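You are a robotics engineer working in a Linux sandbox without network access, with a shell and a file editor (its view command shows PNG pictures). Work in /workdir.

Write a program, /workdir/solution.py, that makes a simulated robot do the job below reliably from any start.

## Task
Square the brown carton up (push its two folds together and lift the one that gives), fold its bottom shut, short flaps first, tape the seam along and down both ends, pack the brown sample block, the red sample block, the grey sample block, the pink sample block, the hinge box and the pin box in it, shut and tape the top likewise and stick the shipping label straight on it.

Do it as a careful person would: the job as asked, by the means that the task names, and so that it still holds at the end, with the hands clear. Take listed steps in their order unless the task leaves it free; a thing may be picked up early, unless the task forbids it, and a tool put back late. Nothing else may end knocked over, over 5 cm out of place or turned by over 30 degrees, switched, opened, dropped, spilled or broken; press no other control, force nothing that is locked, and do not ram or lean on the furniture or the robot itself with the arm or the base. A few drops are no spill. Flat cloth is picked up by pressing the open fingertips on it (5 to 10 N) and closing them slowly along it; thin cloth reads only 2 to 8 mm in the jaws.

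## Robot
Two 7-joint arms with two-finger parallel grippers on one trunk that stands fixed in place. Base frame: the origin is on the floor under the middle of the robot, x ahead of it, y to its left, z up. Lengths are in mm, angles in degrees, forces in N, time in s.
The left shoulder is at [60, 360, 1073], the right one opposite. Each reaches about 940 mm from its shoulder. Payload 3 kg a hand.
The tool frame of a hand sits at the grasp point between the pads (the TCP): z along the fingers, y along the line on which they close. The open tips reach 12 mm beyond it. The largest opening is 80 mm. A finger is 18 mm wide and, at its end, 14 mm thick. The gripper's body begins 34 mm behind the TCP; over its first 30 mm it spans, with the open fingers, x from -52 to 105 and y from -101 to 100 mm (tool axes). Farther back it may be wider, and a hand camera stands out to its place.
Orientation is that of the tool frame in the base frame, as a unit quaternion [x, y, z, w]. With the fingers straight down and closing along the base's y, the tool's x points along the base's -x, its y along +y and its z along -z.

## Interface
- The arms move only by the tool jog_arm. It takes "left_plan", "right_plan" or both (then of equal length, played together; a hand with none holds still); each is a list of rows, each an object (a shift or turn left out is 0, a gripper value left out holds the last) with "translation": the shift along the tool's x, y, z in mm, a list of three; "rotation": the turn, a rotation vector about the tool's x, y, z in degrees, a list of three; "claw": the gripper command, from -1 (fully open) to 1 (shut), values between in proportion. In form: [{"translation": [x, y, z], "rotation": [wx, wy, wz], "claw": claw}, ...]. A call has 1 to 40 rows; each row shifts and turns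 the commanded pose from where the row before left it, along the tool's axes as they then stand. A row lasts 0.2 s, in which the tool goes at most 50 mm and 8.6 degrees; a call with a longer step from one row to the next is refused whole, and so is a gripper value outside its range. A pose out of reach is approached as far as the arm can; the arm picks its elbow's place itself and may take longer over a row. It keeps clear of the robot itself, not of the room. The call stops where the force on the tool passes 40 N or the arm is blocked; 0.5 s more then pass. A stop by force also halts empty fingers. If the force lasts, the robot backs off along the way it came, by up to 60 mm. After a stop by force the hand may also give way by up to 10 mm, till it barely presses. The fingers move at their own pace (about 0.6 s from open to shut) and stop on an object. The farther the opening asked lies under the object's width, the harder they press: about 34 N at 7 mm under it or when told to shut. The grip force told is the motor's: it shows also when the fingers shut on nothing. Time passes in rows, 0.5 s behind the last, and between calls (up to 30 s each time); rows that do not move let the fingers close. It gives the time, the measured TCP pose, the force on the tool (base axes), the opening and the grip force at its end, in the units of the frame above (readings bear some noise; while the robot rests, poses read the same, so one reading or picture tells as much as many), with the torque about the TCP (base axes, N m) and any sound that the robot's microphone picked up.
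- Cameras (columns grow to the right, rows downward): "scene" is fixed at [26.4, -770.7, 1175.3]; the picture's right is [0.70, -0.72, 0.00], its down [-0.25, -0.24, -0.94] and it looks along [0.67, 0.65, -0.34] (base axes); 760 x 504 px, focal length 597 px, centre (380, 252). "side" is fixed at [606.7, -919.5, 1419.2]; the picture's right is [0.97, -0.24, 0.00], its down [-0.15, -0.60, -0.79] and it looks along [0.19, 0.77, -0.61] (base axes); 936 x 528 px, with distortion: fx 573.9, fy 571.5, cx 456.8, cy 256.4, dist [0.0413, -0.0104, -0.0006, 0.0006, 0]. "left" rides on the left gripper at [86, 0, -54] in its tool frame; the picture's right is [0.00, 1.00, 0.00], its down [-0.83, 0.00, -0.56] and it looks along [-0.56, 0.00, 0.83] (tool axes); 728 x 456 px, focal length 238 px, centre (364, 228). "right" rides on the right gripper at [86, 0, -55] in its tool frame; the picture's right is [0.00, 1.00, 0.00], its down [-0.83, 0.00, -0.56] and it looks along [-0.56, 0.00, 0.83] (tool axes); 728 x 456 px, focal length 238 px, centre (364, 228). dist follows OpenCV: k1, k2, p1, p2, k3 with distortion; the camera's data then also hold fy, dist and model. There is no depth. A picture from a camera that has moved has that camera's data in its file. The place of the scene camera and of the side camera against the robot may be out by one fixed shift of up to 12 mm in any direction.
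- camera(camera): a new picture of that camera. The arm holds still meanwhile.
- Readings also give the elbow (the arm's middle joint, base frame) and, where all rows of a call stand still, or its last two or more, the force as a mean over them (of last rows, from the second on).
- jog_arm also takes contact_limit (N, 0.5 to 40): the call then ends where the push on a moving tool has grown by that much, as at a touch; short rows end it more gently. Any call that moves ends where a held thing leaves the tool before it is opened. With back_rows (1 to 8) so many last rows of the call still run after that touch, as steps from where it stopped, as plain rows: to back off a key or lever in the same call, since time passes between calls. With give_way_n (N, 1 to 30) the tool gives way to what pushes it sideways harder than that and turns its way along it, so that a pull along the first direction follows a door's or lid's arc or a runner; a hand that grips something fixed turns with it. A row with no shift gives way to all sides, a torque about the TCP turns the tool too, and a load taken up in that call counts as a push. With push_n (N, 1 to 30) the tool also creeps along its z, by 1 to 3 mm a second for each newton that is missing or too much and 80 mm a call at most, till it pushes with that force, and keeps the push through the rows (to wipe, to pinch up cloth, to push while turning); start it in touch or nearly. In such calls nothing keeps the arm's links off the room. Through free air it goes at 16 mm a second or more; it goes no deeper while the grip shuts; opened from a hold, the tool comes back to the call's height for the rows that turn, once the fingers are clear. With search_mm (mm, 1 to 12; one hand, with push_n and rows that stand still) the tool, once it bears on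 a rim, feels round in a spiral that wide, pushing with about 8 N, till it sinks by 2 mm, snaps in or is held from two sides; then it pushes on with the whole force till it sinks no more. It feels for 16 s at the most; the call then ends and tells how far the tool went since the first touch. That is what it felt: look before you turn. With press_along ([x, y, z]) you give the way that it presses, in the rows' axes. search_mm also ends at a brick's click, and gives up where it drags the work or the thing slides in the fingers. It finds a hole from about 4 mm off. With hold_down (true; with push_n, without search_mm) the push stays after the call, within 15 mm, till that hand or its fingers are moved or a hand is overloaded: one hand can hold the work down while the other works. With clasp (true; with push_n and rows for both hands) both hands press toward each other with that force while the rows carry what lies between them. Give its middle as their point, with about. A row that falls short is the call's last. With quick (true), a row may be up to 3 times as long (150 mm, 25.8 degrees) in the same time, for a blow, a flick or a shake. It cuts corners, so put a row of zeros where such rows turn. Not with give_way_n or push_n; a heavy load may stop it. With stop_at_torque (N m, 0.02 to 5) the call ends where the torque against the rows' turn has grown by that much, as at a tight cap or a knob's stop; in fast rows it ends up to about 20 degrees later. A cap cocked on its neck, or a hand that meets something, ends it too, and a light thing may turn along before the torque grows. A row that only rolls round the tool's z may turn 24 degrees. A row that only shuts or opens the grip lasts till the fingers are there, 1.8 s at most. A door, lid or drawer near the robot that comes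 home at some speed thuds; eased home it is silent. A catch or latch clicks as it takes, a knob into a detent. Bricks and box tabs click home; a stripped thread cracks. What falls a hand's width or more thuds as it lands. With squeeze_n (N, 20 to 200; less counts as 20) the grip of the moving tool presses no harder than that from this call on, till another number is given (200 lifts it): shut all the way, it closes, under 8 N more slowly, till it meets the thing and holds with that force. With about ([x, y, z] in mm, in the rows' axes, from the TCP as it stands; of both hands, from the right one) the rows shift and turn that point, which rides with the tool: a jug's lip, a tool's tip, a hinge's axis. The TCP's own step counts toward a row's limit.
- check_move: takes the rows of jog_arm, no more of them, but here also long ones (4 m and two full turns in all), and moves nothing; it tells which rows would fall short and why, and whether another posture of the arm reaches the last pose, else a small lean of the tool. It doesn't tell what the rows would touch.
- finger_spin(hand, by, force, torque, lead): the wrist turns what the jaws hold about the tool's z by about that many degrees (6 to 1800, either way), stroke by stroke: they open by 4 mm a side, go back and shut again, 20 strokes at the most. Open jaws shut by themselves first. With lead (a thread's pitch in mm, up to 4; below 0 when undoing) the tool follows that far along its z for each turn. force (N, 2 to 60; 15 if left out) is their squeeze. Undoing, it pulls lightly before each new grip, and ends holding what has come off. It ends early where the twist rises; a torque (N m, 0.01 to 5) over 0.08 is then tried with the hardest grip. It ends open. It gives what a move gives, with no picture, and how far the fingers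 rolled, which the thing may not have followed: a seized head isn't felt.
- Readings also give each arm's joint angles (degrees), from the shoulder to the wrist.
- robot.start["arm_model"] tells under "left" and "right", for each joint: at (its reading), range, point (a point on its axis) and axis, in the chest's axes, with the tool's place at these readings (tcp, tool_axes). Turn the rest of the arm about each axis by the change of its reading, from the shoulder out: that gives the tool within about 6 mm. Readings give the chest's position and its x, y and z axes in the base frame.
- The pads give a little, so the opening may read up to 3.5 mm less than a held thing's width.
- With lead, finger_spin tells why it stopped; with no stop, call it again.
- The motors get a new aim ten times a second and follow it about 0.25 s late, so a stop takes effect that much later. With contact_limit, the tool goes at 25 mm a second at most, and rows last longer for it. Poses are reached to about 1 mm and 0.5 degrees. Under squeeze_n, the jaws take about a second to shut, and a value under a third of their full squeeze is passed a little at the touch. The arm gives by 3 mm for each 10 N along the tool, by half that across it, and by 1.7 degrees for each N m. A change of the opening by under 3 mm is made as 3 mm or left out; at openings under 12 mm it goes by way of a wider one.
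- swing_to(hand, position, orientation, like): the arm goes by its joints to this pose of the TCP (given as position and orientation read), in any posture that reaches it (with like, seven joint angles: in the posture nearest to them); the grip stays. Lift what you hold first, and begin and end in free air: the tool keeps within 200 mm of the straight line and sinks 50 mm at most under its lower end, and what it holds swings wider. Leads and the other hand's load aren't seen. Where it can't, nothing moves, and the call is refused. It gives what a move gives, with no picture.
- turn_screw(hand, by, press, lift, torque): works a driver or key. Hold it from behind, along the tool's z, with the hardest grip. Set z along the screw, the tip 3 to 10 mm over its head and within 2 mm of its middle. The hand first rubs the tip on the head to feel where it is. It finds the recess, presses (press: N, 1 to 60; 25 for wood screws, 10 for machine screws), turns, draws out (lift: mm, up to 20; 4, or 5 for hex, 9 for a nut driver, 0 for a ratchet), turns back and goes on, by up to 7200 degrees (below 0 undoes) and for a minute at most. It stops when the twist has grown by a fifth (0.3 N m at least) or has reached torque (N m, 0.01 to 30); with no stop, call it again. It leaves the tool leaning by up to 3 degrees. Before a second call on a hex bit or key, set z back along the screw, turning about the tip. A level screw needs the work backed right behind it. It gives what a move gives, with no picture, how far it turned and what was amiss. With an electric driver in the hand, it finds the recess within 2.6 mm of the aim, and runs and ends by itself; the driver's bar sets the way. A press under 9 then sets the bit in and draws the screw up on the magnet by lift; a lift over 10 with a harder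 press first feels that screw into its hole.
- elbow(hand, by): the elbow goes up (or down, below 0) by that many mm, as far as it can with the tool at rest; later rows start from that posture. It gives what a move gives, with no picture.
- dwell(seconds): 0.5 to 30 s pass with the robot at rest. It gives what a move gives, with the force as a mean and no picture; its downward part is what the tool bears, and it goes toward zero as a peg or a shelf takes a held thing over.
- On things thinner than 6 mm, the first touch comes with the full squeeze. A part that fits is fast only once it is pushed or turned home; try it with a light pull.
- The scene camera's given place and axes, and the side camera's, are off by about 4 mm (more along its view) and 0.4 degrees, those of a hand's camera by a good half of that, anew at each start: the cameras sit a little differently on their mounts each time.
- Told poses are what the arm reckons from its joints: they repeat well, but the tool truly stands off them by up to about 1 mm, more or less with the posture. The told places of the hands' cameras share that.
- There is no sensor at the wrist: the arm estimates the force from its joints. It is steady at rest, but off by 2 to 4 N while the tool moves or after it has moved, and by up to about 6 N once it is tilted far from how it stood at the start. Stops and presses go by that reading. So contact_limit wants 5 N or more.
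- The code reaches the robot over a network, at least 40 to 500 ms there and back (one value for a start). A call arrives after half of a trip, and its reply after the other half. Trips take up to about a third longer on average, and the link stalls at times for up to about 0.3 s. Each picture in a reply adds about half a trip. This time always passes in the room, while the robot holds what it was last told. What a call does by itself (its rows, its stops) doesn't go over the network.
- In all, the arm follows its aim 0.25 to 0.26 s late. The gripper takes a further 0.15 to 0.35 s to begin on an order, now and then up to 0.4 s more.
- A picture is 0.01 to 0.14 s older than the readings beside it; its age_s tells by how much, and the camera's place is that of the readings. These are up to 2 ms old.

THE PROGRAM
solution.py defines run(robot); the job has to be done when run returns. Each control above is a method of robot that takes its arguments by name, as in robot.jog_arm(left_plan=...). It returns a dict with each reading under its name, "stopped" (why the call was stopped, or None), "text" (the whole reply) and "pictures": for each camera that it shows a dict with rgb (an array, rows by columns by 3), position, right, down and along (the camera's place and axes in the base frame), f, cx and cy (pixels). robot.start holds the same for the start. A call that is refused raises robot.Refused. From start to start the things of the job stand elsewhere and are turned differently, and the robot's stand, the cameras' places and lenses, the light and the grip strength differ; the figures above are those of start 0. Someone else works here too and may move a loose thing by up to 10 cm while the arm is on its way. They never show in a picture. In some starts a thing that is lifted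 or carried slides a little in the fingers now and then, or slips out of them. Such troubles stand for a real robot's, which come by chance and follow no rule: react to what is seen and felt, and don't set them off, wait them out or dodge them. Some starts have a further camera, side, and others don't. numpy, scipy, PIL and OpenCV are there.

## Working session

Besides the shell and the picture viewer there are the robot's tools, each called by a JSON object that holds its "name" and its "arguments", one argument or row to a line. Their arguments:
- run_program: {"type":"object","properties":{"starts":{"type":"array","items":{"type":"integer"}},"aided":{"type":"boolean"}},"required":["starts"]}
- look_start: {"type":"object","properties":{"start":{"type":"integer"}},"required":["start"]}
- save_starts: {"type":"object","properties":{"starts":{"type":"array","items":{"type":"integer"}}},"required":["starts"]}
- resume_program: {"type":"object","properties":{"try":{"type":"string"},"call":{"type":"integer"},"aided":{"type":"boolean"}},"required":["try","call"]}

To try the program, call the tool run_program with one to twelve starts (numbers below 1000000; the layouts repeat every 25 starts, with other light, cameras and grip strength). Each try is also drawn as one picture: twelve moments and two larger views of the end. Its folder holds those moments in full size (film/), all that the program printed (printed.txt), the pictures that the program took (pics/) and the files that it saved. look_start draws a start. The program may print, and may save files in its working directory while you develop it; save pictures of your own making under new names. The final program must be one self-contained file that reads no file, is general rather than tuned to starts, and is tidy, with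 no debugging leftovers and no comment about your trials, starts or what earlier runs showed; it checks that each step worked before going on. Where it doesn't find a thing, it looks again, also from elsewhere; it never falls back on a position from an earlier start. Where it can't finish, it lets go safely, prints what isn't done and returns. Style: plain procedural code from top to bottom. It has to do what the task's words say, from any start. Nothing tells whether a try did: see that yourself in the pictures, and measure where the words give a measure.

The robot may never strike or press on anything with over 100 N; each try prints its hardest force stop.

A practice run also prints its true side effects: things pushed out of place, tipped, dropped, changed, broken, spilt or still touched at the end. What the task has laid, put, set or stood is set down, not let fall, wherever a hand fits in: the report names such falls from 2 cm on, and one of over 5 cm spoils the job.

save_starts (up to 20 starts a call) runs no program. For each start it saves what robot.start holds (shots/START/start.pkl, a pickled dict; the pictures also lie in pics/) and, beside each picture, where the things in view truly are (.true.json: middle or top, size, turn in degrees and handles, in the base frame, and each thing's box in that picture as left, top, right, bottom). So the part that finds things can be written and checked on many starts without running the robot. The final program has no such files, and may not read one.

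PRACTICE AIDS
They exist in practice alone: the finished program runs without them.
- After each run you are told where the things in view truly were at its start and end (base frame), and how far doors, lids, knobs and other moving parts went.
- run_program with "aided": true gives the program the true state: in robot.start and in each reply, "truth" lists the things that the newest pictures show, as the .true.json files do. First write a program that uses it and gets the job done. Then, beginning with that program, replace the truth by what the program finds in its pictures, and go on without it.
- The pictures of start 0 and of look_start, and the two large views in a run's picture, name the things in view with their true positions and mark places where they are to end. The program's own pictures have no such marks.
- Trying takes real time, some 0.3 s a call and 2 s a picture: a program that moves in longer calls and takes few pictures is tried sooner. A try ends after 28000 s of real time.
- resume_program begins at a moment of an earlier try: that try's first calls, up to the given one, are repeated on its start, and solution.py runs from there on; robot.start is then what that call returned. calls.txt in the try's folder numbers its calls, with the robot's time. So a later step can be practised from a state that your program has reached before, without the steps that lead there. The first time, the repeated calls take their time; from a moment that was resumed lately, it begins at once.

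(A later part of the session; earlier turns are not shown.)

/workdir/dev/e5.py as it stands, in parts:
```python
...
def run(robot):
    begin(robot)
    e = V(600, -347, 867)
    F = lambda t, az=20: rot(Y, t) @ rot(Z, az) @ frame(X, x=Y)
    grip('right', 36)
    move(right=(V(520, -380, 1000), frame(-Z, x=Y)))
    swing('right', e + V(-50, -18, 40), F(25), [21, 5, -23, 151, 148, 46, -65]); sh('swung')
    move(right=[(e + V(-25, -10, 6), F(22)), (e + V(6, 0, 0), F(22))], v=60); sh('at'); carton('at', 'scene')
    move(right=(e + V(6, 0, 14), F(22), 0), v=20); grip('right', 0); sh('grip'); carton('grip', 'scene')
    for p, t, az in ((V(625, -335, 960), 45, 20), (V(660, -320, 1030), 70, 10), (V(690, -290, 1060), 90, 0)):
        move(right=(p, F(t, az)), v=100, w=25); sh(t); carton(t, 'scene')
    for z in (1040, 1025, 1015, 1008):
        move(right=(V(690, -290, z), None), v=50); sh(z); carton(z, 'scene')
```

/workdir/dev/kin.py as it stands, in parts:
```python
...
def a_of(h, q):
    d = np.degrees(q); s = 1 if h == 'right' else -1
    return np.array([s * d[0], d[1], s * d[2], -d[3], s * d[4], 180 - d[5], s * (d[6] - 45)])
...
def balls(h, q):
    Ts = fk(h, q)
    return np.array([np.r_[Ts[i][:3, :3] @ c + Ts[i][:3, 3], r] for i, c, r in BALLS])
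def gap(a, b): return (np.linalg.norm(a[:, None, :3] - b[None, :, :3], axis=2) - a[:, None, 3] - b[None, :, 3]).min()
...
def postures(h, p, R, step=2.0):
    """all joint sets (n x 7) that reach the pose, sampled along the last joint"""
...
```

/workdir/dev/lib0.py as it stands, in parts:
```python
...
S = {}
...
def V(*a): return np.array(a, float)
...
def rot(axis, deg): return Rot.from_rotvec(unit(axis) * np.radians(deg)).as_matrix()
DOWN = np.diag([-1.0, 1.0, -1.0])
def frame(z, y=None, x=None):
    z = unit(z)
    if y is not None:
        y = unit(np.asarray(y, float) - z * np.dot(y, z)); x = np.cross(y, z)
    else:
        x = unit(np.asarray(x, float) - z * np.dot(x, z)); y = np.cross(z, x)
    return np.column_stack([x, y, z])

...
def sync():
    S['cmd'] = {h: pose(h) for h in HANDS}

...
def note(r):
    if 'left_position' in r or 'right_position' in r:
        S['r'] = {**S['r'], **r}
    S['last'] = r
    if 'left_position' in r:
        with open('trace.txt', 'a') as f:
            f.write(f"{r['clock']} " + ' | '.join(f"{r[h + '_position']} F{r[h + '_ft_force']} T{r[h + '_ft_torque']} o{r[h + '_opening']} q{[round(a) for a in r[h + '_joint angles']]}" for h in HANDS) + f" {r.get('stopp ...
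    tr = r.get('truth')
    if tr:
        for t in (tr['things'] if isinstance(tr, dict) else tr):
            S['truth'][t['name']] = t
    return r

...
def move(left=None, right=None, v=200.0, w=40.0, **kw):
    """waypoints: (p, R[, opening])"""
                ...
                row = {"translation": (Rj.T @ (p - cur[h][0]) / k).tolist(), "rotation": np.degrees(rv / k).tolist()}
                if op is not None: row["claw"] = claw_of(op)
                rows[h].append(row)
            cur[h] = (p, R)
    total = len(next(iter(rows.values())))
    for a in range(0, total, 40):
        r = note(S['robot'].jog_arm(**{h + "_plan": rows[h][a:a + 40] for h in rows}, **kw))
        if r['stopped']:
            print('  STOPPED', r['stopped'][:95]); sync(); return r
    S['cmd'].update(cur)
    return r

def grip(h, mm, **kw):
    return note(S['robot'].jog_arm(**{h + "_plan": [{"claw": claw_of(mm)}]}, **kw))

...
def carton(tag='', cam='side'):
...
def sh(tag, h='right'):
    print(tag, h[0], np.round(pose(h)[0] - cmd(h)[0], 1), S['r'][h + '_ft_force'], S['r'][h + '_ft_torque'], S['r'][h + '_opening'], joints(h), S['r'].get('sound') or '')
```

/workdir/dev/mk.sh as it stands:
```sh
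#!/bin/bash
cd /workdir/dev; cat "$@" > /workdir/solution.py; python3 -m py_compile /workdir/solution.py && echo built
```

View /workdir/runs/019_start2/film.png

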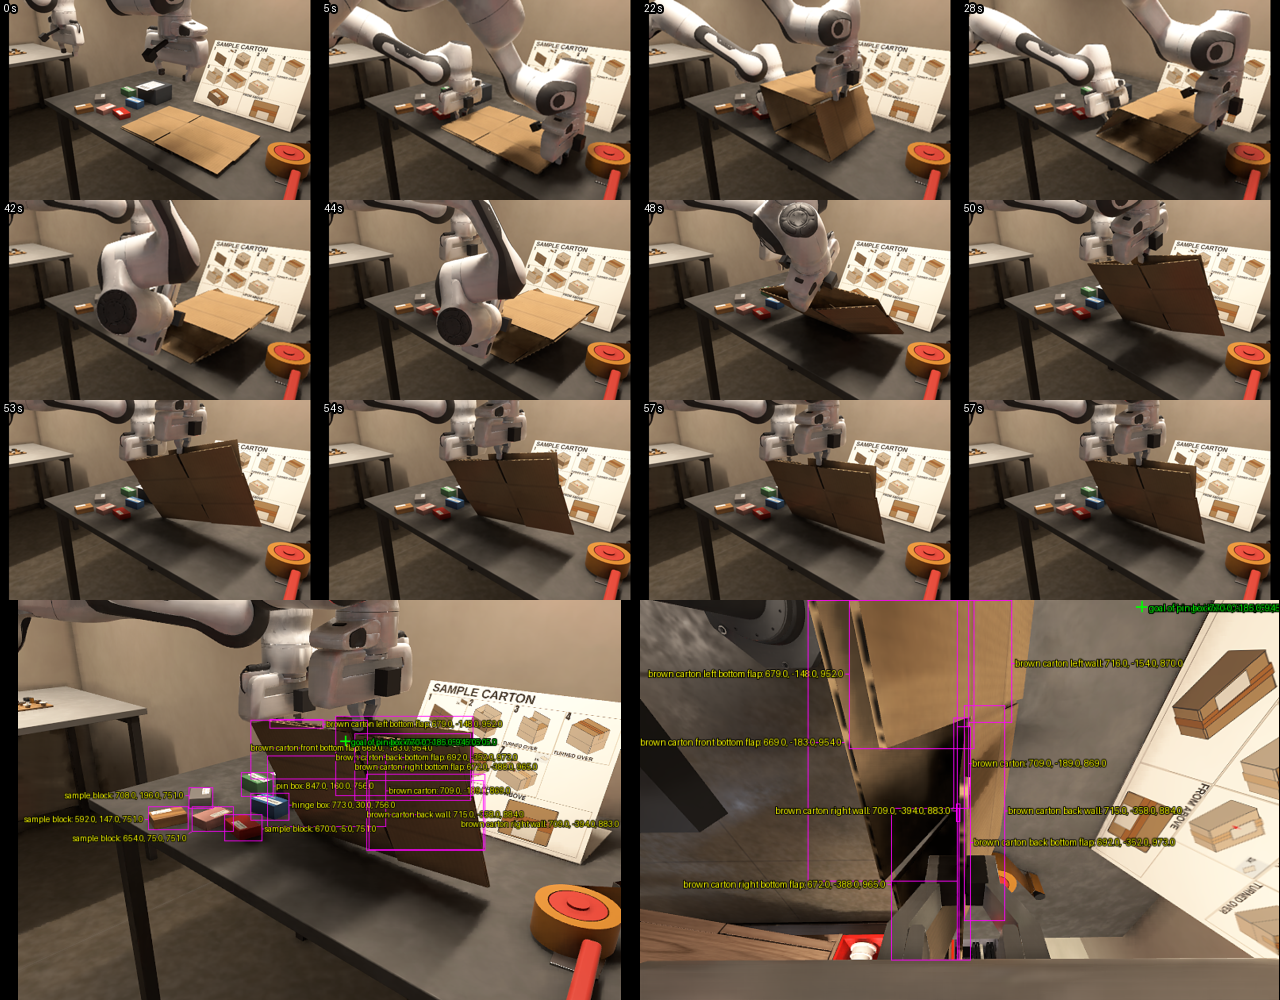

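```bash
cd /workdir
python - <<'E'
s=open('/workdir/dev/e5.py').read()
s=s[:s.index("    move(right=[(e + V(-25, -10, 6)")]+"""    move(right=[(e + V(-25, -10, 6), F(15)), (e + V(6, 0, 0), F(15))], v=60); sh('at')
    piv = V(872, -347, 740)
    arc = lambda t: piv + rot(Y, t) @ (e + V(6, 0, 0) - piv)
    move(right=[(arc(3), F(15), 20), (arc(8), F(15), 10), (arc(14), F(15), 0)], v=50); grip('right', 0); sh('grip'); carton('grip', 'scene')
    for p, t in ((V(640, -335, 1040), 40), (V(670, -310, 1075), 70), (V(700, -290, 1050), 90)):
        move(right=(p, F(t)), v=100, w=25); sh(t); carton(t, 'scene')
    for z in (1025, 1015, 1008):
        move(right=(V(700, -290, z), None), v=50); sh(z); carton(z, 'scene')
    grip('right', 30); move(right=(V(700, -290, 1100), None)); carton('free', 'scene'); carton('free', 'right')
"""
open('/workdir/dev/e5.py','w').write(s)
E
sh dev/mk.sh lib0.py e5.py
```

```text
built
```

{"name": "resume_program", "arguments": {
  "try": "018_start2",
  "call": 15,
  "aided": true
}}

```text
start 2: the program ran to its end; ended at 59 s after 23 calls; force stops 0; side effects: none; picture: runs/020_start2/film.png
truly, at the start (base frame, mm): brown carton middle [735.0, -205.0, 742.0], turned -90.0 degrees; sample block middle [592.0, 147.0, 751.0], turned 164.0 degrees; brown carton inside top [690.0, -205.0, 828.0], turned -90.0 degrees; sample block middle [670.0, -5.0, 751.0], turned -103.0 degrees; sample block middle [708.0, 196.0, 751.0], turned 53.0 degrees; sample block middle [654.0, 75.0, 751.0], turned 2.0 degrees; hinge box middle [773.0, 30.0, 756.0], turned -86.0 degrees; pin box middle [847.0, 160.0, 756.0], turned 83.0 degrees; shipping label middle [865.0, 25.0, 815.0], turned -90.0 degrees; brown carton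 back bottom flap middle [641.0, -375.0, 752.0], turned to 0.0 degrees (shut 90.0, open 0.0); brown carton right bottom flap middle [645.0, -410.0, 745.0], turned to -0.0 degrees (shut 90.0, open 0.0); brown carton back wall middle [735.0, -375.0, 752.0], turned to 178.0 degrees (shut 90.0, open 0.0); brown carton front bottom flap middle [641.0, -205.0, 742.0], turned to 0.0 degrees (shut 90.0, open 0.0); brown carton left bottom flap middle [645.0, -170.0, 749.0], turned to 0.0 degrees (shut 90.0, open 0.0); brown carton right wall middle [735.0, -410.0, 745.0], turned to 2.0 degrees (shut 90.0, open 0.0); brown carton left wall middle [735.0, -170.0, 749.0], turned to 2.0 degrees (shut 90.0, open 0.0)
truly, at the end (base frame, mm): brown carton middle [545.0, -273.0, 876.0], turned -90.0 degrees; sample block middle [592.0, 147.0, 751.0], turned 164.0 degrees; brown carton inside top [631.0, -273.0, 921.0], turned -90.0 degrees; sample block middle [670.0, -5.0, 751.0], turned -103.0 degrees; sample block middle [708.0, 196.0, 751.0], turned 53.0 degrees; sample block middle [654.0, 75.0, 751.0], turned 2.0 degrees; hinge box middle [773.0, 30.0, 756.0], turned -86.0 degrees; pin box middle [847.0, 160.0, 756.0], turned 83.0 degrees; shipping label middle [865.0, 25.0, 815.0], turned -90.0 degrees; brown carton left bottom flap middle [623.0, -189.0, 966.0], turned to 0.0 degrees (shut 90.0, open 0.0); brown carton back bottom flap middle [700.0, -349.0, 970.0], turned to -0.2 degrees (shut 90.0, open 0.0); brown carton left wall middle [623.0, -189.0, 876.0], turned to 63.0 degrees (shut 90.0, open 0.0); brown carton front bottom flap middle [545.0, -273.0, 970.0], turned to 0.0 degrees (shut 90.0, open 0.0); brown carton right bottom flap middle [622.0, -433.0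, 966.0], turned to 0.3 degrees (shut 90.0, open 0.0); brown carton left top flap middle [623.0, -189.0, 787.0], turned to -0.3 degrees (shut 90.0, open 0.0); brown carton back wall middle [700.0, -349.0, 876.0], turned to 117.0 degrees (shut 90.0, open 0.0)
truly, parts that move: brown carton back bottom flap turns from 90 (shut) to 0 (open) degrees: 0 at the start, -2.7 to 0 on the way, -0.2 at the end; brown carton right bottom flap turns from 90 (shut) to 0 (open) degrees: -0 at the start, -0 to 0.3 on the way, 0.3 at the end; brown carton back wall turns from 90 (shut) to 0 (open) degrees: 178 at the start, 115.6 to 178 on the way, 117 at the end; brown carton front bottom flap turns from 90 (shut) to 0 (open) degrees: 0 at the start, 0 to 0 on the way, 0 at the end; brown carton left bottom flap turns from 90 (shut) to 0 (open) degrees: 0 at the start, 0 to 0 on the way, 0 at the end; brown carton right wall turns from 90 (shut) to 0 (open) degrees: 2 at the start, 2 to 63.1 on the way, 63 at the end; brown carton left wall turns from 90 (shut) to 0 (open) degrees: 2 at the start, 2 to 64.4 on the way, 63 at the end; brown carton left top flap turns from 90 (shut) to 0 (open) degrees: -0 at the start, -0.3 to -0 on the way, -0.3 at the end
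swung r [0. 0. 0.] [-2.7, 0.0, 0.2] [-0.08, 0.15, -0.29] 36.3 [15, 4, -22, 152, 142, 47, -64] 
at r [-0.5  0.4 -0.3] [-3.0, -0.2, 0.3] [-0.16, 0.06, -0.32] 36.3 [15, 20, -19, 144, 152, 64, -71] 
grip r [-0.2  0.9 -0.6] [-1.5, 0.5, -1.8] [0.02, 0.07, -0.52] 3.3 [16, 14, -19, 138, 149, 53, -66] 
<grip> c=[741.0, -290.0, 768.0] yaw=-89.0 tilt=13 bbf=-2 bw=132 fbf=0 lbf=0 lw=48 rbf=0 rw=48
40 r [ 0.3  0.  -0.7] [-1.5, -0.2, -2.4] [-0.01, 0.02, -0.18] 3.3 [19, -1, -14, 133, 100, 16, -7] 
<40> c=[640.0, -320.0, 834.0] yaw=-89.0 tilt=39 bbf=-1 bw=116 fbf=0 lbf=0 ltf=-0 lw=64 rbf=0
70 r [ 0.3  0.9 -0.4] [-0.8, 1.4, -2.2] [-0.14, -0.04, -0.39] 3.3 [17, 3, -15, 121, 32, 40, 66] 
<70> c=[571.0, -295.0, 893.0] yaw=-89.0 tilt=68 bbf=-2 bw=116 fbf=0 lbf=0 ltf=-0 lw=64 rbf=0
90 r [-0.6  0.1 -0.7] [-0.9, 0.0, -2.5] [0.2, -0.14, -0.14] 3.3 [15, 18, -16, 99, 27, 66, 78] 
<90> c=[546.0, -275.0, 910.0] yaw=-90.0 tilt=87 bbf=-3 bw=116 fbf=0 lbf=0 ltf=-0 lw=64 rbf=0
1025 r [-0.6  0.7 -0.2] [1.3, 0.6, -1.1] [0.13, 0.06, -0.05] 3.3 [15, 19, -15, 101, 28, 63, 77] 
<1025> c=[546.0, -275.0, 886.0] yaw=-90.0 tilt=87 bbf=-3 bw=116 fbf=0 lbf=0 ltf=-0 lw=64 rbf=0
1015 r [-0.1  0.7 -0.3] [-0.3, -0.1, -1.7] [0.18, -0.07, -0.12] 3.3 [15, 20, -15, 102, 28, 62, 76] 
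<1015> c=[545.0, -275.0, 877.0] yaw=-90.0 tilt=88 bbf=-2 bw=116 fbf=0 lbf=0 ltf=-0 lw=64 rbf=0
1008 r [ 0.1  0.4 -0.1] [-0.1, 1.3, 0.9] [-0.14, 0.08, -0.04] 3.3 [15, 21, -15, 102, 28, 62, 76] 
<1008> c=[544.0, -273.0, 877.0] yaw=-90.0 tilt=90 bbf=-0 bw=117 fbf=0 lbf=0 lw=63 rbf=0 rw=63
<free> c=[545.0, -273.0, 876.0] yaw=-90.0 tilt=90 bbf=-0 bw=117 fbf=0 lbf=0 ltf=-0 lw=63 rbf=0
<free> c=[545.0, -273.0, 876.0] yaw=-90.0 tilt=90 bbf=-0 bw=117 fbf=0 lbf=0 ltf=-0 lw=63 rbf=0
```

```bash
cd /workdir
python - <<'E'
s=open('/workdir/dev/e5.py').read()
s=s[:s.index("    for p, t in ((V(640")]+"""    move(right=[(V(640, -335, 1040), F(40)), (V(680, -280, 1075), F(70)), (V(720, -220, 1040), F(90)), (V(720, -220, 1008), F(90))], v=100, w=25)
    grip('right', 30); move(right=(V(720, -220, 1100), None)); carton('free', 'scene')
    c = V(643, -241, 0)
    def at(th, z, op=None):
        R = rot(Z, th - 90) @ DOWN
        return dict(left=(c + V(0, 121, z), R) + ((op,) if op is not None else ()), right=(c + V(0, -121, z), R) + ((op,) if op is not None else ()))
    move(right=(c + V(0, -121, 1100), rot(Z, -27) @ DOWN, 50))
    move(**at(63, 1080, 50)); move(**at(63, 1000, 50), v=80); sh('at', 'left'); sh('at'); carton('at', 'scene')
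    th = 63
    for peak in (135, 150, 165):
        move(**at(th, 1000, 0)); move(**at(th, 1000, 0)); move(**at(th, 1005, 0))
        move(**at(peak, 1005), w=25); sh(peak, 'left'); sh(peak); carton(peak, 'scene')
        move(**at(85, 1001), w=25); move(**at(85, 1001, 80)); move(**at(85, 1001, 80))
        th = carton('set', 'left')['left wall']['now']
        move(**at(th, 1000, 80))
"""
open('/workdir/dev/e5.py','w').write(s)
E
sh dev/mk.sh lib0.py e5.py; cd dev; cat > t2.py <<'E'
from lib0 import *
from kin import *
c=V(643,-241,1005)
for th in (63,90,120,150,165):
    R=rot(Z,th-90)@DOWN
    a=postures('left',c+121*Y,R); b=postures('right',c-121*Y,R)
    a=a[a[:,1]>0]; b=b[b[:,1]>0]
    qa=a[np.abs(a[:,2]).argmin()]; qb=b[np.abs(b[:,2]).argmin()]
    print(th,np.round(a_of('left',qa)),np.round(a_of('right',qb)),gap(balls('left',qa),balls('right',qb)))
E
python t2.py
```

```text
built
63 [38. 43.  2. 64. -1. 73. 13.] [ -1.  10.   1. 116.  -0.  54.  27.] 67.37690175212586
90 [40. 43. -1. 64.  1. 73. 39.] [  5.  10.  -5. 116.   1.  54.  -1.] 36.00000000000006
120 [40. 43. -1. 64.  1. 73. 69.] [  5.  10.  -5. 116.   1.  54. -31.] 73.57836021234255
150 [40. 43. -1. 64.  1. 73. 99.] [  5.  10.  -5. 116.   1.  54. -61.] 81.2257746965036
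165 [ 38.  43.   2.  64.  -1.  73. 115.] [ -1.  10.   1. 116.  -0.  54. -75.] 86.98651057070671
```

{"name": "resume_program", "arguments": {
  "try": "018_start2",
  "call": 15,
  "aided": true
}}

```text
start 2: the program ran to its end; ended at 106 s after 45 calls; force stops 0; side effects: none; picture: runs/021_start2/film.png
truly, at the start (base frame, mm): brown carton middle [735.0, -205.0, 742.0], turned -90.0 degrees; sample block middle [592.0, 147.0, 751.0], turned 164.0 degrees; brown carton inside top [690.0, -205.0, 828.0], turned -90.0 degrees; sample block middle [670.0, -5.0, 751.0], turned -103.0 degrees; sample block middle [708.0, 196.0, 751.0], turned 53.0 degrees; sample block middle [654.0, 75.0, 751.0], turned 2.0 degrees; hinge box middle [773.0, 30.0, 756.0], turned -86.0 degrees; pin box middle [847.0, 160.0, 756.0], turned 83.0 degrees; shipping label middle [865.0, 25.0, 815.0], turned -90.0 degrees; brown carton back bottom flap middle [641.0, -375.0, 752.0], turned to 0.0 degrees (shut 90.0, open 0.0); brown carton right bottom flap middle [645.0, -410.0, 745.0], turned to -0.0 degrees (shut 90.0, open 0.0); brown carton back wall middle [735.0, -375.0, 752.0], turned to 178.0 degrees (shut 90.0, open 0.0); brown carton front bottom flap middle [641.0, -205.0, 742.0], turned to 0.0 degrees (shut 90.0, open 0.0); brown carton left bottom flap middle [645.0, -170.0, 749.0], turned to 0.0 degrees (shut 90.0, open 0.0); brown carton right wall middle [735.0, -410.0, 745.0], turned to 2.0 degrees (shut 90.0, open 0.0); brown carton left wall middle [735.0, -170.0, 749.0], turned to 2.0 degrees (shut 90.0, open 0.0)
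truly, at the end (base frame, mm): brown carton middle [612.0, -214.0, 876.0], turned -57.0 degrees; sample block middle [592.0, 147.0, 751.0], turned 164.0 degrees; brown carton inside top [685.0, -167.0, 921.0], turned -57.0 degrees; sample block middle [670.0, -3.0, 751.0], turned -102.0 degrees; sample block middle [708.0, 196.0, 751.0], turned 53.0 degrees; sample block middle [654.0, 75.0, 751.0], turned 2.0 degrees; hinge box middle [773.0, 30.0, 756.0], turned -86.0 degrees; pin box middle [847.0, 160.0, 756.0], turned 83.0 degrees; shipping label middle [865.0, 25.0, 815.0], turned -90.0 degrees; brown carton left bottom flap middle [633.0, -118.0, 966.0], turned to -0.1 degrees (shut 90.0, open 0.0); brown carton front bottom flap middle [612.0, -214.0, 970.0], turned to -0.1 degrees (shut 90.0, open 0.0); brown carton left wall middle [633.0, -118.0, 876.0], turned to 52.1 degrees (shut 90.0, open 0.0); brown carton right bottom flap middle [764.0, -323.0, 966.0], turned to 0.2 degrees (shut 90.0, open 0.0); brown carton back bottom flap middle [785.0, -226.0, 970.0], turned to -0.5 degrees (shut 90.0, open 0.0); brown carton right wall middle [764.0, -323.0, 876.0], turned to 52.1 degrees (shut 90.0, open 0.0); brown carton left top flap middle [633.0, -118.0, 787.0], turned to -0.3 degrees (shut 90.0, open 0.0)
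truly, parts that move: brown carton back bottom flap turns from 90 (shut) to 0 (open) degrees: 0 at the start, -2.5 to 0 on the way, -0.5 at the end; brown carton right bottom flap turns from 90 (shut) to 0 (open) degrees: -0 at the start, -0 to 0.3 on the way, 0.2 at the end; brown carton back wall turns from 90 (shut) to 0 (open) degrees: 178 at the start, 107.2 to 178 on the way, 107.2 at the end; brown carton front bottom flap turns from 90 (shut) to 0 (open) degrees: 0 at the start, -0.1 to 0 on the way, -0.1 at the end; brown carton left bottom flap turns from 90 (shut) to 0 (open) degrees: 0 at the start, -1.3 to 1.5 on the way, -0.1 at the end; brown carton right wall turns from 90 (shut) to 0 (open) degrees: 2 at the start, 2 to 62 on the way, 52.1 at the end; brown carton left wall turns from 90 (shut) to 0 (open) degrees: 2 at the start, 2 to 72.8 on the way, 52.1 at the end; brown carton left top flap turns from 90 (shut) to 0 (open) degrees: -0 at the start, -0.3 to -0 on the way, -0.3 at the end
swung r [0. 0. 0.] [-2.7, 0.0, 0.2] [-0.08, 0.15, -0.29] 36.3 [15, 4, -22, 152, 142, 47, -64] 
at r [-0.5  0.4 -0.3] [-3.0, -0.2, 0.3] [-0.16, 0.06, -0.32] 36.3 [15, 20, -19, 144, 152, 64, -71] 
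grip r [-0.2  0.9 -0.6] [-1.5, 0.5, -1.8] [0.02, 0.07, -0.52] 3.3 [16, 14, -19, 138, 149, 53, -66] 
<grip> c=[741.0, -290.0, 768.0] yaw=-89.0 tilt=13 bbf=-2 bw=132 fbf=0 lbf=0 lw=48 rbf=0 rw=48
<free> c=[564.0, -215.0, 876.0] yaw=-85.0 tilt=90 bbf=-1 bw=118 fbf=-0 lbf=1 ltf=-0 lw=62 rbf=0
at l [-0.4  0.1 -0.2] [-0.8, 0.4, 1.3] [-0.13, -0.13, -0.08] 49.8 [40, 43, 0, 64, 0, 72, 12] 
at r [-4.8 -7.3 32.9] [-0.1, -0.1, 0.3] [0.02, 0.05, -0.02] 50.4 [13, 6, -14, 117, 2, 54, 24] 
<at> c=[559.0, -225.0, 876.0] yaw=-83.0 tilt=90 bbf=-1 bw=118 fbf=-0 lbf=1 lw=62 rbf=0 rw=62
135 l [-0.1  0.  -0.7] [-0.2, -0.4, 0.1] [-0.11, -0.07, -0.06] 3.3 [46, 44, -10, 64, 7, 74, 81] 
135 r [-4.4 -6.5 32.5] [0.1, -1.0, -0.6] [0.2, -0.03, -0.12] 0.0 [9, 6, -10, 117, 1, 55, -47] 
<135> c=[688.0, -233.0, 879.0] yaw=-22.0 tilt=89 bbf=-1 bw=113 fbf=-0 lbf=-1 ltf=-0 lw=67 rbf=0
<set> c=[612.0, -216.0, 876.0] yaw=-58.0 tilt=90 bbf=-1 fbf=-0 lbf=-0 ltf=-0 lw=53 rbf=0 rw=53
150 l [ 0.4  0.  -1.1] [-1.4, 0.8, 0.5] [-0.25, -0.18, -0.07] 3.3 [48, 44, -14, 64, 10, 74, 95] 
150 r [-5.1 -6.8 32.6] [0.5, -1.2, 1.4] [0.37, 0.15, -0.17] 0.0 [7, 6, -8, 117, 1, 55, -62] 
<150> c=[716.0, -220.0, 878.0] yaw=-8.0 tilt=89 bbf=-1 bw=112 fbf=-0 lbf=-1 ltf=-0 lw=68 rbf=0
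<set> c=[613.0, -214.0, 876.0] yaw=-57.0 tilt=90 bbf=-1 fbf=-0 lbf=0 ltf=-0 lw=52 rbf=0 rw=52
165 l [-0.3 -0.1 -0.7] [-0.2, 0.0, 0.0] [-0.04, 0.03, -0.01] 3.3 [50, 44, -17, 64, 12, 73, 109] 
165 r [-4.5 -6.7 32.9] [0.4, -0.8, -0.5] [0.15, 0.13, -0.08] 0.0 [5, 6, -6, 117, 1, 55, -77] 
<165> c=[739.0, -209.0, 879.0] yaw=2.0 tilt=89 bbf=-0 bw=107 fbf=-0 lbf=-1 ltf=-0 lw=73 rbf=0
<set> c=[612.0, -214.0, 876.0] yaw=-57.0 tilt=90 bbf=-0 fbf=-0 lbf=-0 ltf=-0 lw=52 rbf=0 rw=52
```

```bash
cd /workdir && cut -d'|' -f2 runs/021_start2/trace.txt | sed -n 7,16p; python - <<'E'
import pickle
d=pickle.load(open('/workdir/shots/2/start.pkl','rb'))
print([k for k in d]); print(d.get('text','')[:300])
E
```

```text
 [644.4, -346.1, 927.0] F[-1.5, 0.5, -1.8] T[0.02, 0.07, -0.52] o3.3 q[16, 14, -19, 138, 149, 53, -66] 
 [714.8, -226.4, 1043.9] F[-1.1, 0.1, -1.9] T[0.01, -0.1, -0.23] o3.3 q[19, 20, -13, 97, 28, 61, 82] 
 [714.8, -226.5, 1043.7] F[0.0, 0.8, -0.4] T[0.0, 0.08, -0.22] o30.3 q[19, 20, -14, 97, 28, 61, 83] 
 [711.1, -227.1, 1135.1] F[-0.3, 0.3, -0.3] T[-0.1, 0.0, -0.25] o30.3 q[19, 16, -14, 90, 25, 72, 88] 
 [634.0, -368.8, 1132.4] F[1.1, -0.1, -0.6] T[0.19, 0.23, -0.05] o50.4 q[14, 1, -15, 109, 0, 68, 26] 
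 [634.9, -369.0, 1112.9] F[1.8, -1.6, -0.2] T[0.29, 0.12, -0.04] o50.4 q[14, 2, -15, 111, 0, 65, 26] 
 [638.2, -369.3, 1032.9] F[-0.1, -0.1, 0.3] T[0.02, 0.05, -0.02] o50.4 q[13, 6, -14, 117, 2, 54, 24] 
 [638.2, -369.3, 1032.7] F[-0.1, 0.1, -0.2] T[-0.02, 0.06, -0.02] o0.0 q[13, 6, -14, 117, 2, 54, 24] 
 [638.2, -369.3, 1032.7] F[-0.1, 0.1, -0.2] T[-0.02, 0.06, -0.02] o0.0 q[13, 6, -14, 117, 2, 54, 24] 
 [638.2, -369.3, 1037.7] F[0.3, -1.9, 0.2] T[0.25, 0.07, -0.11] o0.0 q[13, 6, -14, 117, 2, 55, 25] 
['stopped', 'text', 'clock', 'left_position', 'left_orientation', 'left_ft_force', 'left_ft_torque', 'left_opening', 'left_grip_force', 'left_joint angles', 'left_elbow', 'right_position', 'right_orientation', 'right_ft_force', 'right_ft_torque', 'right_opening', 'right_grip_force', 'right_joint angles', 'right_elbow', 'chest position', 'chest axes', 'pictures', 'arm_model']
clock: 0.0
left_position: [598.8, 225.4, 980.6]
left_orientation: [0.0, 1.0, 0.0, 0.0]
left_ft_force: [0.0, 0.0, 0.0]
left_ft_torque: [0.0, 0.0, 0.0]
left_opening: 80.1
left_grip_force: 0.2
left_joint angles: [9.3, 7.5, 4.8, 123.3, -0.8, 49.3, 14.6]
left_elbow: [180.0, 333.0, 1376.0]
right_position:
```

```bash
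cd /workdir && python - <<'E'
s=open('dev/lib0.py').read()
s=s.replace("""    tr = r.get('truth')
    if tr:
        for t in (tr['things']""","""        extra = [l for l in r.get('text', '').split('\\n') if l.strip() and not l.startswith(('clock', 'left_', 'right_', 'chest', 'stopped', 'truth', 'taken'))]
        if extra and S.get('talk', True): print('  TEXT', ' / '.join(extra)[:300])
    tr = r.get('truth')
    if tr:
        for t in (tr['things']""")
open('dev/lib0.py','w').write(s)
s=open('dev/e5.py').read()
s=s.replace("""(V(720, -220, 1040), F(90)), (V(720, -220, 1008), F(90))], v=100, w=25)
""","""(V(720, -220, 1040), F(90))], v=100, w=25)
    sync(); move(right=(V(720, -220, 1008), F(90)), v=60); sh('down')
""").replace("    move(right=[(V(640, -335, 1040), F(40)), (V(680","    move(right=(V(640, -335, 1040), F(40)), v=100, w=25); move(right=[(V(680")
open('dev/e5.py','w').write(s)
E
sh dev/mk.sh lib0.py e5.py
```

```text
built
```

{"name": "resume_program", "arguments": {
  "try": "018_start2",
  "call": 15,
  "aided": true
}}

```text
start 2: the program ran to its end; ended at 108 s after 47 calls; force stops 0; side effects: none; picture: runs/022_start2/film.png
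truly, at the start (base frame, mm): brown carton middle [735.0, -205.0, 742.0], turned -90.0 degrees; sample block middle [592.0, 147.0, 751.0], turned 164.0 degrees; brown carton inside top [690.0, -205.0, 828.0], turned -90.0 degrees; sample block middle [670.0, -5.0, 751.0], turned -103.0 degrees; sample block middle [708.0, 196.0, 751.0], turned 53.0 degrees; sample block middle [654.0, 75.0, 751.0], turned 2.0 degrees; hinge box middle [773.0, 30.0, 756.0], turned -86.0 degrees; pin box middle [847.0, 160.0, 756.0], turned 83.0 degrees; shipping label middle [865.0, 25.0, 815.0], turned -90.0 degrees; brown carton back bottom flap middle [641.0, -375.0, 752.0], turned to 0.0 degrees (shut 90.0, open 0.0); brown carton right bottom flap middle [645.0, -410.0, 745.0], turned to -0.0 degrees (shut 90.0, open 0.0); brown carton back wall middle [735.0, -375.0, 752.0], turned to 178.0 degrees (shut 90.0, open 0.0); brown carton front bottom flap middle [641.0, -205.0, 742.0], turned to 0.0 degrees (shut 90.0, open 0.0); brown carton left bottom flap middle [645.0, -170.0, 749.0], turned to 0.0 degrees (shut 90.0, open 0.0); brown carton right wall middle [735.0, -410.0, 745.0], turned to 2.0 degrees (shut 90.0, open 0.0); brown carton left wall middle [735.0, -170.0, 749.0], turned to 2.0 degrees (shut 90.0, open 0.0)
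truly, at the end (base frame, mm): brown carton middle [613.0, -214.0, 876.0], turned -57.0 degrees; sample block middle [592.0, 147.0, 751.0], turned 164.0 degrees; brown carton inside top [686.0, -167.0, 921.0], turned -57.0 degrees; sample block middle [669.0, -2.0, 751.0], turned -101.0 degrees; sample block middle [708.0, 196.0, 751.0], turned 53.0 degrees; sample block middle [654.0, 75.0, 751.0], turned 2.0 degrees; hinge box middle [773.0, 30.0, 756.0], turned -86.0 degrees; pin box middle [847.0, 160.0, 756.0], turned 83.0 degrees; shipping label middle [865.0, 25.0, 815.0], turned -90.0 degrees; brown carton left bottom flap middle [634.0, -117.0, 966.0], turned to -0.4 degrees (shut 90.0, open 0.0); brown carton front bottom flap middle [613.0, -214.0, 970.0], turned to -0.1 degrees (shut 90.0, open 0.0); brown carton left wall middle [634.0, -118.0, 876.0], turned to 52.3 degrees (shut 90.0, open 0.0); brown carton right bottom flap middle [765.0, -322.0, 966.0], turned to 0.2 degrees (shut 90.0, open 0.0); brown carton back bottom flap middle [786.0, -225.0, 970.0], turned to -0.5 degrees (shut 90.0, open 0.0); brown carton right wall middle [765.0, -322.0, 876.0], turned to 52.3 degrees (shut 90.0, open 0.0); brown carton left top flap middle [634.0, -117.0, 787.0], turned to -0.3 degrees (shut 90.0, open 0.0)
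truly, parts that move: brown carton back bottom flap turns from 90 (shut) to 0 (open) degrees: 0 at the start, -2.6 to 0 on the way, -0.5 at the end; brown carton right bottom flap turns from 90 (shut) to 0 (open) degrees: -0 at the start, -0 to 0.3 on the way, 0.2 at the end; brown carton back wall turns from 90 (shut) to 0 (open) degrees: 178 at the start, 106.9 to 178 on the way, 106.9 at the end; brown carton front bottom flap turns from 90 (shut) to 0 (open) degrees: 0 at the start, -0.1 to 0 on the way, -0.1 at the end; brown carton left bottom flap turns from 90 (shut) to 0 (open) degrees: 0 at the start, -1.4 to 1.5 on the way, -0.4 at the end; brown carton right wall turns from 90 (shut) to 0 (open) degrees: 2 at the start, 2 to 62 on the way, 52.3 at the end; brown carton left wall turns from 90 (shut) to 0 (open) degrees: 2 at the start, 2 to 73.1 on the way, 52.3 at the end; brown carton left top flap turns from 90 (shut) to 0 (open) degrees: -0 at the start, -0.3 to -0 on the way, -0.3 at the end
ool's z of: [320.0, -30.0] / right joints allow a turn about the tool's z of: [180.0, -140.0]
150 l [ 0.1 -0.3 -0.4] [-0.4, -1.1, 0.4] [0.05, -0.22, -0.09] 3.3 [48, 44, -14, 64, 10, 74, 95] 
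150 r [-5.  -6.8 31.1] [0.3, -0.7, 0.5] [0.08, -0.02, -0.05] 0.0 [7, 6, -8, 117, 1, 55, -61] 
<150> c=[715.0, -219.0, 879.0] yaw=-8.0 tilt=89 bbf=-1 bw=112 fbf=-0 lbf=-1 ltf=-0 lw=68 rbf=0
  TEXT left joints allow a turn about the tool's z of: [260.0, -90.0] / right joints allow a turn about the tool's z of: [110.0, -210.0]
  TEXT left joints allow a turn about the tool's z of: [260.0, -90.0] / right joints allow a turn about the tool's z of: [110.0, -210.0]
  TEXT left joints allow a turn about the tool's z of: [260.0, -90.0] / right joints allow a turn about the tool's z of: [110.0, -210.0]
<set> c=[613.0, -215.0, 876.0] yaw=-57.0 tilt=90 bbf=-1 fbf=-0 lbf=0 ltf=-0 lw=53 rbf=0 rw=53
  TEXT left joints allow a turn about the tool's z of: [220.0, -120.0] / right joints allow a turn about the tool's z of: [80.0, -240.0]
  TEXT left joints allow a turn about the tool's z of: [220.0, -120.0] / right joints allow a turn about the tool's z of: [80.0, -240.0]
  TEXT left joints allow a turn about the tool's z of: [220.0, -120.0] / right joints allow a turn about the tool's z of: [80.0, -240.0]
  TEXT left joints allow a turn about the tool's z of: [220.0, -120.0] / right joints allow a turn about the tool's z of: [80.0, -240.0]
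  TEXT left joints allow a turn about the tool's z of: [340.0, -10.0] / right joints allow a turn about the tool's z of: [190.0, -130.0]
165 l [-0.3 -0.1 -0.3] [-0.6, -0.5, 0.0] [-0.27, -0.06, -0.2] 3.3 [50, 44, -16, 64, 12, 74, 109] 
165 r [-4.9 -6.3 31.4] [0.1, 0.2, 0.4] [0.13, -0.03, -0.11] 0.0 [10, 6, -12, 117, 2, 55, -77] 
<165> c=[739.0, -209.0, 879.0] yaw=2.0 tilt=89 bbf=-0 bw=107 fbf=-0 lbf=-1 ltf=-0 lw=73 rbf=0
  TEXT left joints allow a turn about the tool's z of: [260.0, -90.0] / right joints allow a turn about the tool's z of: [110.0, -210.0]
  TEXT left joints allow a turn about the tool's z of: [260.0, -90.0] / right joints allow a turn about the tool's z of: [110.0, -210.0]
  TEXT left joints allow a turn about the tool's z of: [260.0, -90.0] / right joints allow a turn about the tool's z of: [110.0, -210.0]
<set> c=[613.0, -214.0, 876.0] yaw=-57.0 tilt=90 bbf=-0 fbf=-0 lbf=-0 ltf=-0 lw=52 rbf=0 rw=52
  TEXT left joints allow a turn about the tool's z of: [220.0, -130.0] / right joints allow a turn about the tool's z of: [80.0, -240.0]
```

```bash
cd /workdir && grep -v "TEXT left joints allow.*-[0-9]*\.0\]$" runs/022_start2/printed.txt | cut -c1-330 | head -12;  cut -d'|' -f2 runs/022_start2/trace.txt | sed -n 7,14p
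```

```text
  TEXT right joints allow a turn about the tool's z of: [150.0, -180.0]
  TEXT right joints allow a turn about the tool's z of: [30.0, -300.0]
swung r [0. 0. 0.] [-1.9, 0.1, 0.3] [-0.14, 0.12, -0.31] 36.3 [14, 4, -21, 152, 142, 47, -63] 
  TEXT right joints allow a turn about the tool's z of: [200.0, -160.0]
at r [0.4 0.1 0.2] [-3.3, -1.0, -0.2] [-0.12, 0.02, -0.29] 36.3 [14, 20, -19, 144, 152, 64, -71] 
  TEXT right joints allow a turn about the tool's z of: [190.0, -180.0]
  TEXT right joints allow a turn about the tool's z of: [190.0, -180.0]
grip r [ 0.3  0.3 -0.8] [-2.9, 0.9, -2.7] [0.13, -0.02, -0.47] 3.3 [15, 15, -19, 138, 149, 53, -66] 
<grip> c=[740.0, -291.0, 768.0] yaw=-89.0 tilt=13 bbf=-2 bw=132 fbf=0 lbf=0 lw=48 rbf=0 rw=48
  TEXT right joints allow a turn about the tool's z of: [120.0, -200.0]
  TEXT right hand out of reach, approached as far as the arm can: row 11 (row 11: the arm would meet the other arm; short by 10.0 mm and 2.0 degrees) / right joints allow a turn about the tool's z of: [40.0, -70.0]
  TEXT right hand out of reach, approached as far as the arm can: row 1 (row 1: the arm would meet the other arm; short by 10.0 mm and 1.0 degrees) / right joints allow a turn about the tool's z of: [0.0, -70.0]
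 [644.9, -346.7, 926.8] F[-2.9, 0.9, -2.7] T[0.13, -0.02, -0.47] o3.3 q[15, 15, -19, 138, 149, 53, -66] 
 [639.8, -334.1, 1039.7] F[-2.7, 0.4, -1.6] T[-0.07, -0.05, -0.29] o3.3 q[18, -1, -13, 133, 101, 16, -8] 
 [714.4, -226.8, 1042.7] F[-0.5, 0.3, -2.6] T[0.11, -0.04, -0.16] o3.3 q[18, 20, -13, 98, 28, 60, 82] 
 [714.5, -226.7, 1041.7] F[-0.4, 0.8, -2.6] T[0.11, -0.01, -0.17] o3.3 q[18, 20, -13, 98, 27, 60, 83] 
 [714.5, -226.8, 1041.8] F[-2.2, 0.0, -2.0] T[0.24, -0.11, -0.18] o30.3 q[18, 20, -13, 98, 27, 60, 83] 
 [711.0, -226.6, 1134.0] F[-0.8, -0.2, -1.9] T[0.14, -0.04, -0.2] o30.3 q[18, 16, -13, 90, 24, 71, 88] 
 [634.3, -368.5, 1131.3] F[-1.5, 0.1, 0.4] T[0.07, -0.1, -0.15] o50.4 q[13, 1, -14, 109, 0, 68, 26] 
 [635.0, -368.8, 1111.0] F[-0.2, -0.9, 0.8] T[0.04, 0.03, 0.02] o50.4 q[13, 2, -14, 111, 0, 65, 26] 
```

```bash
cd /workdir
python - <<'E'
s=open('dev/lib0.py').read()
s=s.replace("'truth', 'taken'))]","'truth', 'taken', 'left joints', 'right joints'))]")
s=s.replace("""            print('  STOPPED', r['stopped'][:95]); sync(); return r
""","""            print('  STOPPED', r['stopped'][:95]); sync(); return r
        if 'out of reach' in r['text']:
            sync(); return r
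""")
open('dev/lib0.py','w').write(s)
s=open('dev/e5.py').read()
s=s.replace("move(right=(V(520, -380, 1000), frame(-Z, x=Y)))","move(right=(V(520, -380, 1000), frame(-Z, x=Y)), left=(V(560, 200, 1080), DOWN))")
open('dev/e5.py','w').write(s)
E
sh dev/mk.sh lib0.py e5.py
```

```text
built
```

{"name": "resume_program", "arguments": {
  "try": "018_start2",
  "call": 15,
  "aided": true
}}

```text
start 2: the program ran to its end; ended at 104 s after 47 calls; force stops 0; side effects: none; picture: runs/023_start2/film.png
truly, at the start (base frame, mm): brown carton middle [735.0, -205.0, 742.0], turned -90.0 degrees; sample block middle [592.0, 147.0, 751.0], turned 164.0 degrees; brown carton inside top [690.0, -205.0, 828.0], turned -90.0 degrees; sample block middle [670.0, -5.0, 751.0], turned -103.0 degrees; sample block middle [708.0, 196.0, 751.0], turned 53.0 degrees; sample block middle [654.0, 75.0, 751.0], turned 2.0 degrees; hinge box middle [773.0, 30.0, 756.0], turned -86.0 degrees; pin box middle [847.0, 160.0, 756.0], turned 83.0 degrees; shipping label middle [865.0, 25.0, 815.0], turned -90.0 degrees; brown carton back bottom flap middle [641.0, -375.0, 752.0], turned to 0.0 degrees (shut 90.0, open 0.0); brown carton right bottom flap middle [645.0, -410.0, 745.0], turned to -0.0 degrees (shut 90.0, open 0.0); brown carton back wall middle [735.0, -375.0, 752.0], turned to 178.0 degrees (shut 90.0, open 0.0); brown carton front bottom flap middle [641.0, -205.0, 742.0], turned to 0.0 degrees (shut 90.0, open 0.0); brown carton left bottom flap middle [645.0, -170.0, 749.0], turned to 0.0 degrees (shut 90.0, open 0.0); brown carton right wall middle [735.0, -410.0, 745.0], turned to 2.0 degrees (shut 90.0, open 0.0); brown carton left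 wall middle [735.0, -170.0, 749.0], turned to 2.0 degrees (shut 90.0, open 0.0)
truly, at the end (base frame, mm): brown carton middle [553.0, -233.0, 876.0], turned -89.0 degrees; sample block middle [592.0, 147.0, 751.0], turned 164.0 degrees; brown carton inside top [640.0, -231.0, 921.0], turned -89.0 degrees; sample block middle [670.0, -5.0, 751.0], turned -103.0 degrees; sample block middle [708.0, 196.0, 751.0], turned 53.0 degrees; sample block middle [654.0, 75.0, 751.0], turned 2.0 degrees; hinge box middle [773.0, 30.0, 756.0], turned -86.0 degrees; pin box middle [847.0, 160.0, 756.0], turned 83.0 degrees; shipping label middle [865.0, 25.0, 815.0], turned -90.0 degrees; brown carton right bottom flap middle [642.0, -362.0, 966.0], turned to -0.0 degrees (shut 90.0, open 0.0); brown carton left bottom flap middle [637.0, -119.0, 966.0], turned to 0.9 degrees (shut 90.0, open 0.0); brown carton right wall middle [642.0, -362.0, 876.0], turned to 84.2 degrees (shut 90.0, open 0.0); brown carton left wall middle [638.0, -118.0, 876.0], turned to 84.2 degrees (shut 90.0, open 0.0); brown carton back bottom flap middle [727.0, -247.0, 970.0], turned to -1.2 degrees (shut 90.0, open 0.0); brown carton front bottom flap middle [553.0, -233.0, 970.0], turned to -0.3 degrees (shut 90.0, open 0.0); brown carton back wall middle [726.0, -247.0, 876.0], turned to 95.8 degrees (shut 90.0, open 0.0)
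truly, parts that move: brown carton back bottom flap turns from 90 (shut) to 0 (open) degrees: 0 at the start, -2.7 to 0 on the way, -1.2 at the end; brown carton right bottom flap turns from 90 (shut) to 0 (open) degrees: -0 at the start, -0 to 2.5 on the way, -0 at the end; brown carton back wall turns from 90 (shut) to 0 (open) degrees: 178 at the start, 45 to 178 on the way, 95.8 at the end; brown carton front bottom flap turns from 90 (shut) to 0 (open) degrees: 0 at the start, -0.3 to 0 on the way, -0.3 at the end; brown carton left bottom flap turns from 90 (shut) to 0 (open) degrees: 0 at the start, 0 to 3.7 on the way, 0.9 at the end; brown carton right wall turns from 90 (shut) to 0 (open) degrees: 2 at the start, 2 to 135 on the way, 84.2 at the end; brown carton left wall turns from 90 (shut) to 0 (open) degrees: 2 at the start, 2 to 135 on the way, 84.2 at the end; brown carton left top flap turns from 90 (shut) to 0 (open) degrees: -0 at the start, -0 to -0 on the way, -0 at the end
swung r [0. 0. 0.] [-2.2, 0.4, -1.1] [0.01, 0.03, -0.29] 36.3 [14, 4, -20, 152, 142, 47, -64] 
at r [ 0.4 -0.1  0.6] [-3.0, 0.6, -0.7] [-0.1, -0.04, -0.48] 36.3 [13, 20, -18, 144, 152, 64, -71] 
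grip r [ 0.1 -0.2 -0.3] [-2.1, -0.4, 0.2] [-0.11, 0.16, -0.43] 3.3 [14, 14, -18, 139, 149, 53, -66] 
<grip> c=[741.0, -292.0, 767.0] yaw=-89.0 tilt=12 bbf=-2 bw=132 fbf=0 lbf=0 lw=48 rbf=0 rw=48
down r [0.6 0.2 0.3] [-1.7, -0.6, -0.1] [0.08, -0.14, -0.08] 3.3 [20, 25, -14, 95, 30, 62, 82] 
<free> c=[565.0, -203.0, 876.0] yaw=-90.0 tilt=90 bbf=-0 bw=116 fbf=0 lbf=0 lw=64 rbf=0 rw=64
at l [-0.3  0.3  0.1] [-0.4, 0.6, 2.0] [-0.11, -0.14, 0.07] 49.8 [38, 43, 3, 65, -2, 72, 13] 
at r [ 1.2  0.2 -0.2] [1.6, -0.1, 0.6] [0.07, 0.21, -0.18] 50.4 [14, 11, -15, 116, 4, 54, 24] 
<at> c=[565.0, -203.0, 876.0] yaw=-90.0 tilt=90 bbf=-0 bw=116 fbf=0 lbf=0 lw=64 rbf=0 rw=64
135 l [-0.5 -0.4 -0.1] [-2.0, 0.4, -0.3] [0.05, 0.09, -0.03] 3.3 [44, 44, -8, 64, 6, 74, 82] 
135 r [ 1.7  0.5 -0.7] [2.5, -0.4, -0.2] [0.2, 0.03, -0.26] 3.3 [8, 10, -8, 115, 2, 55, -46] 
<135> c=[581.0, -300.0, 881.0] yaw=-90.0 tilt=90 bbf=-0 bw=45 fbf=0 lbf=0 lw=135 rbf=0 rw=135
<set> c=[556.0, -232.0, 876.0] yaw=-90.0 tilt=90 bbf=-0 bw=95 fbf=0 lbf=0 lw=85 rbf=0 rw=85
150 l [-3.5 -2.3 -0.1] [-7.5, 0.7, 0.6] [0.07, 0.0, -0.84] 6.3 [46, 44, -9, 63, 6, 74, 96] 
150 r [2.8 0.7 0.3] [6.7, -1.2, -0.1] [0.05, -0.06, -0.96] 6.6 [6, 10, -6, 115, 1, 54, -59] 
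<150> c=[583.0, -304.0, 881.0] yaw=-88.0 tilt=90 bbf=-0 bw=45 fbf=0 lbf=2 lw=135 rbf=2 rw=135
<set> c=[554.0, -232.0, 876.0] yaw=-89.0 tilt=90 bbf=-0 bw=95 fbf=0 lbf=1 lw=85 rbf=0 rw=85
165 l [-4.4 -1.5 -0.8] [-9.5, 1.3, 1.4] [0.52, 0.08, -1.19] 10.8 [46, 44, -11, 63, 8, 74, 109] 
165 r [3.2 0.  0.9] [10.2, -3.6, 0.3] [-0.3, -0.17, -1.21] 11.1 [4, 10, -4, 116, 0, 54, -73] 
<165> c=[583.0, -308.0, 882.0] yaw=-87.0 tilt=90 bbf=-1 bw=45 fbf=-0 lbf=4 lw=135 rbf=2 rw=135
<set> c=[553.0, -233.0, 876.0] yaw=-89.0 tilt=90 bbf=-1 bw=96 fbf=-0 lbf=1 lw=84 rbf=-0 rw=84
```

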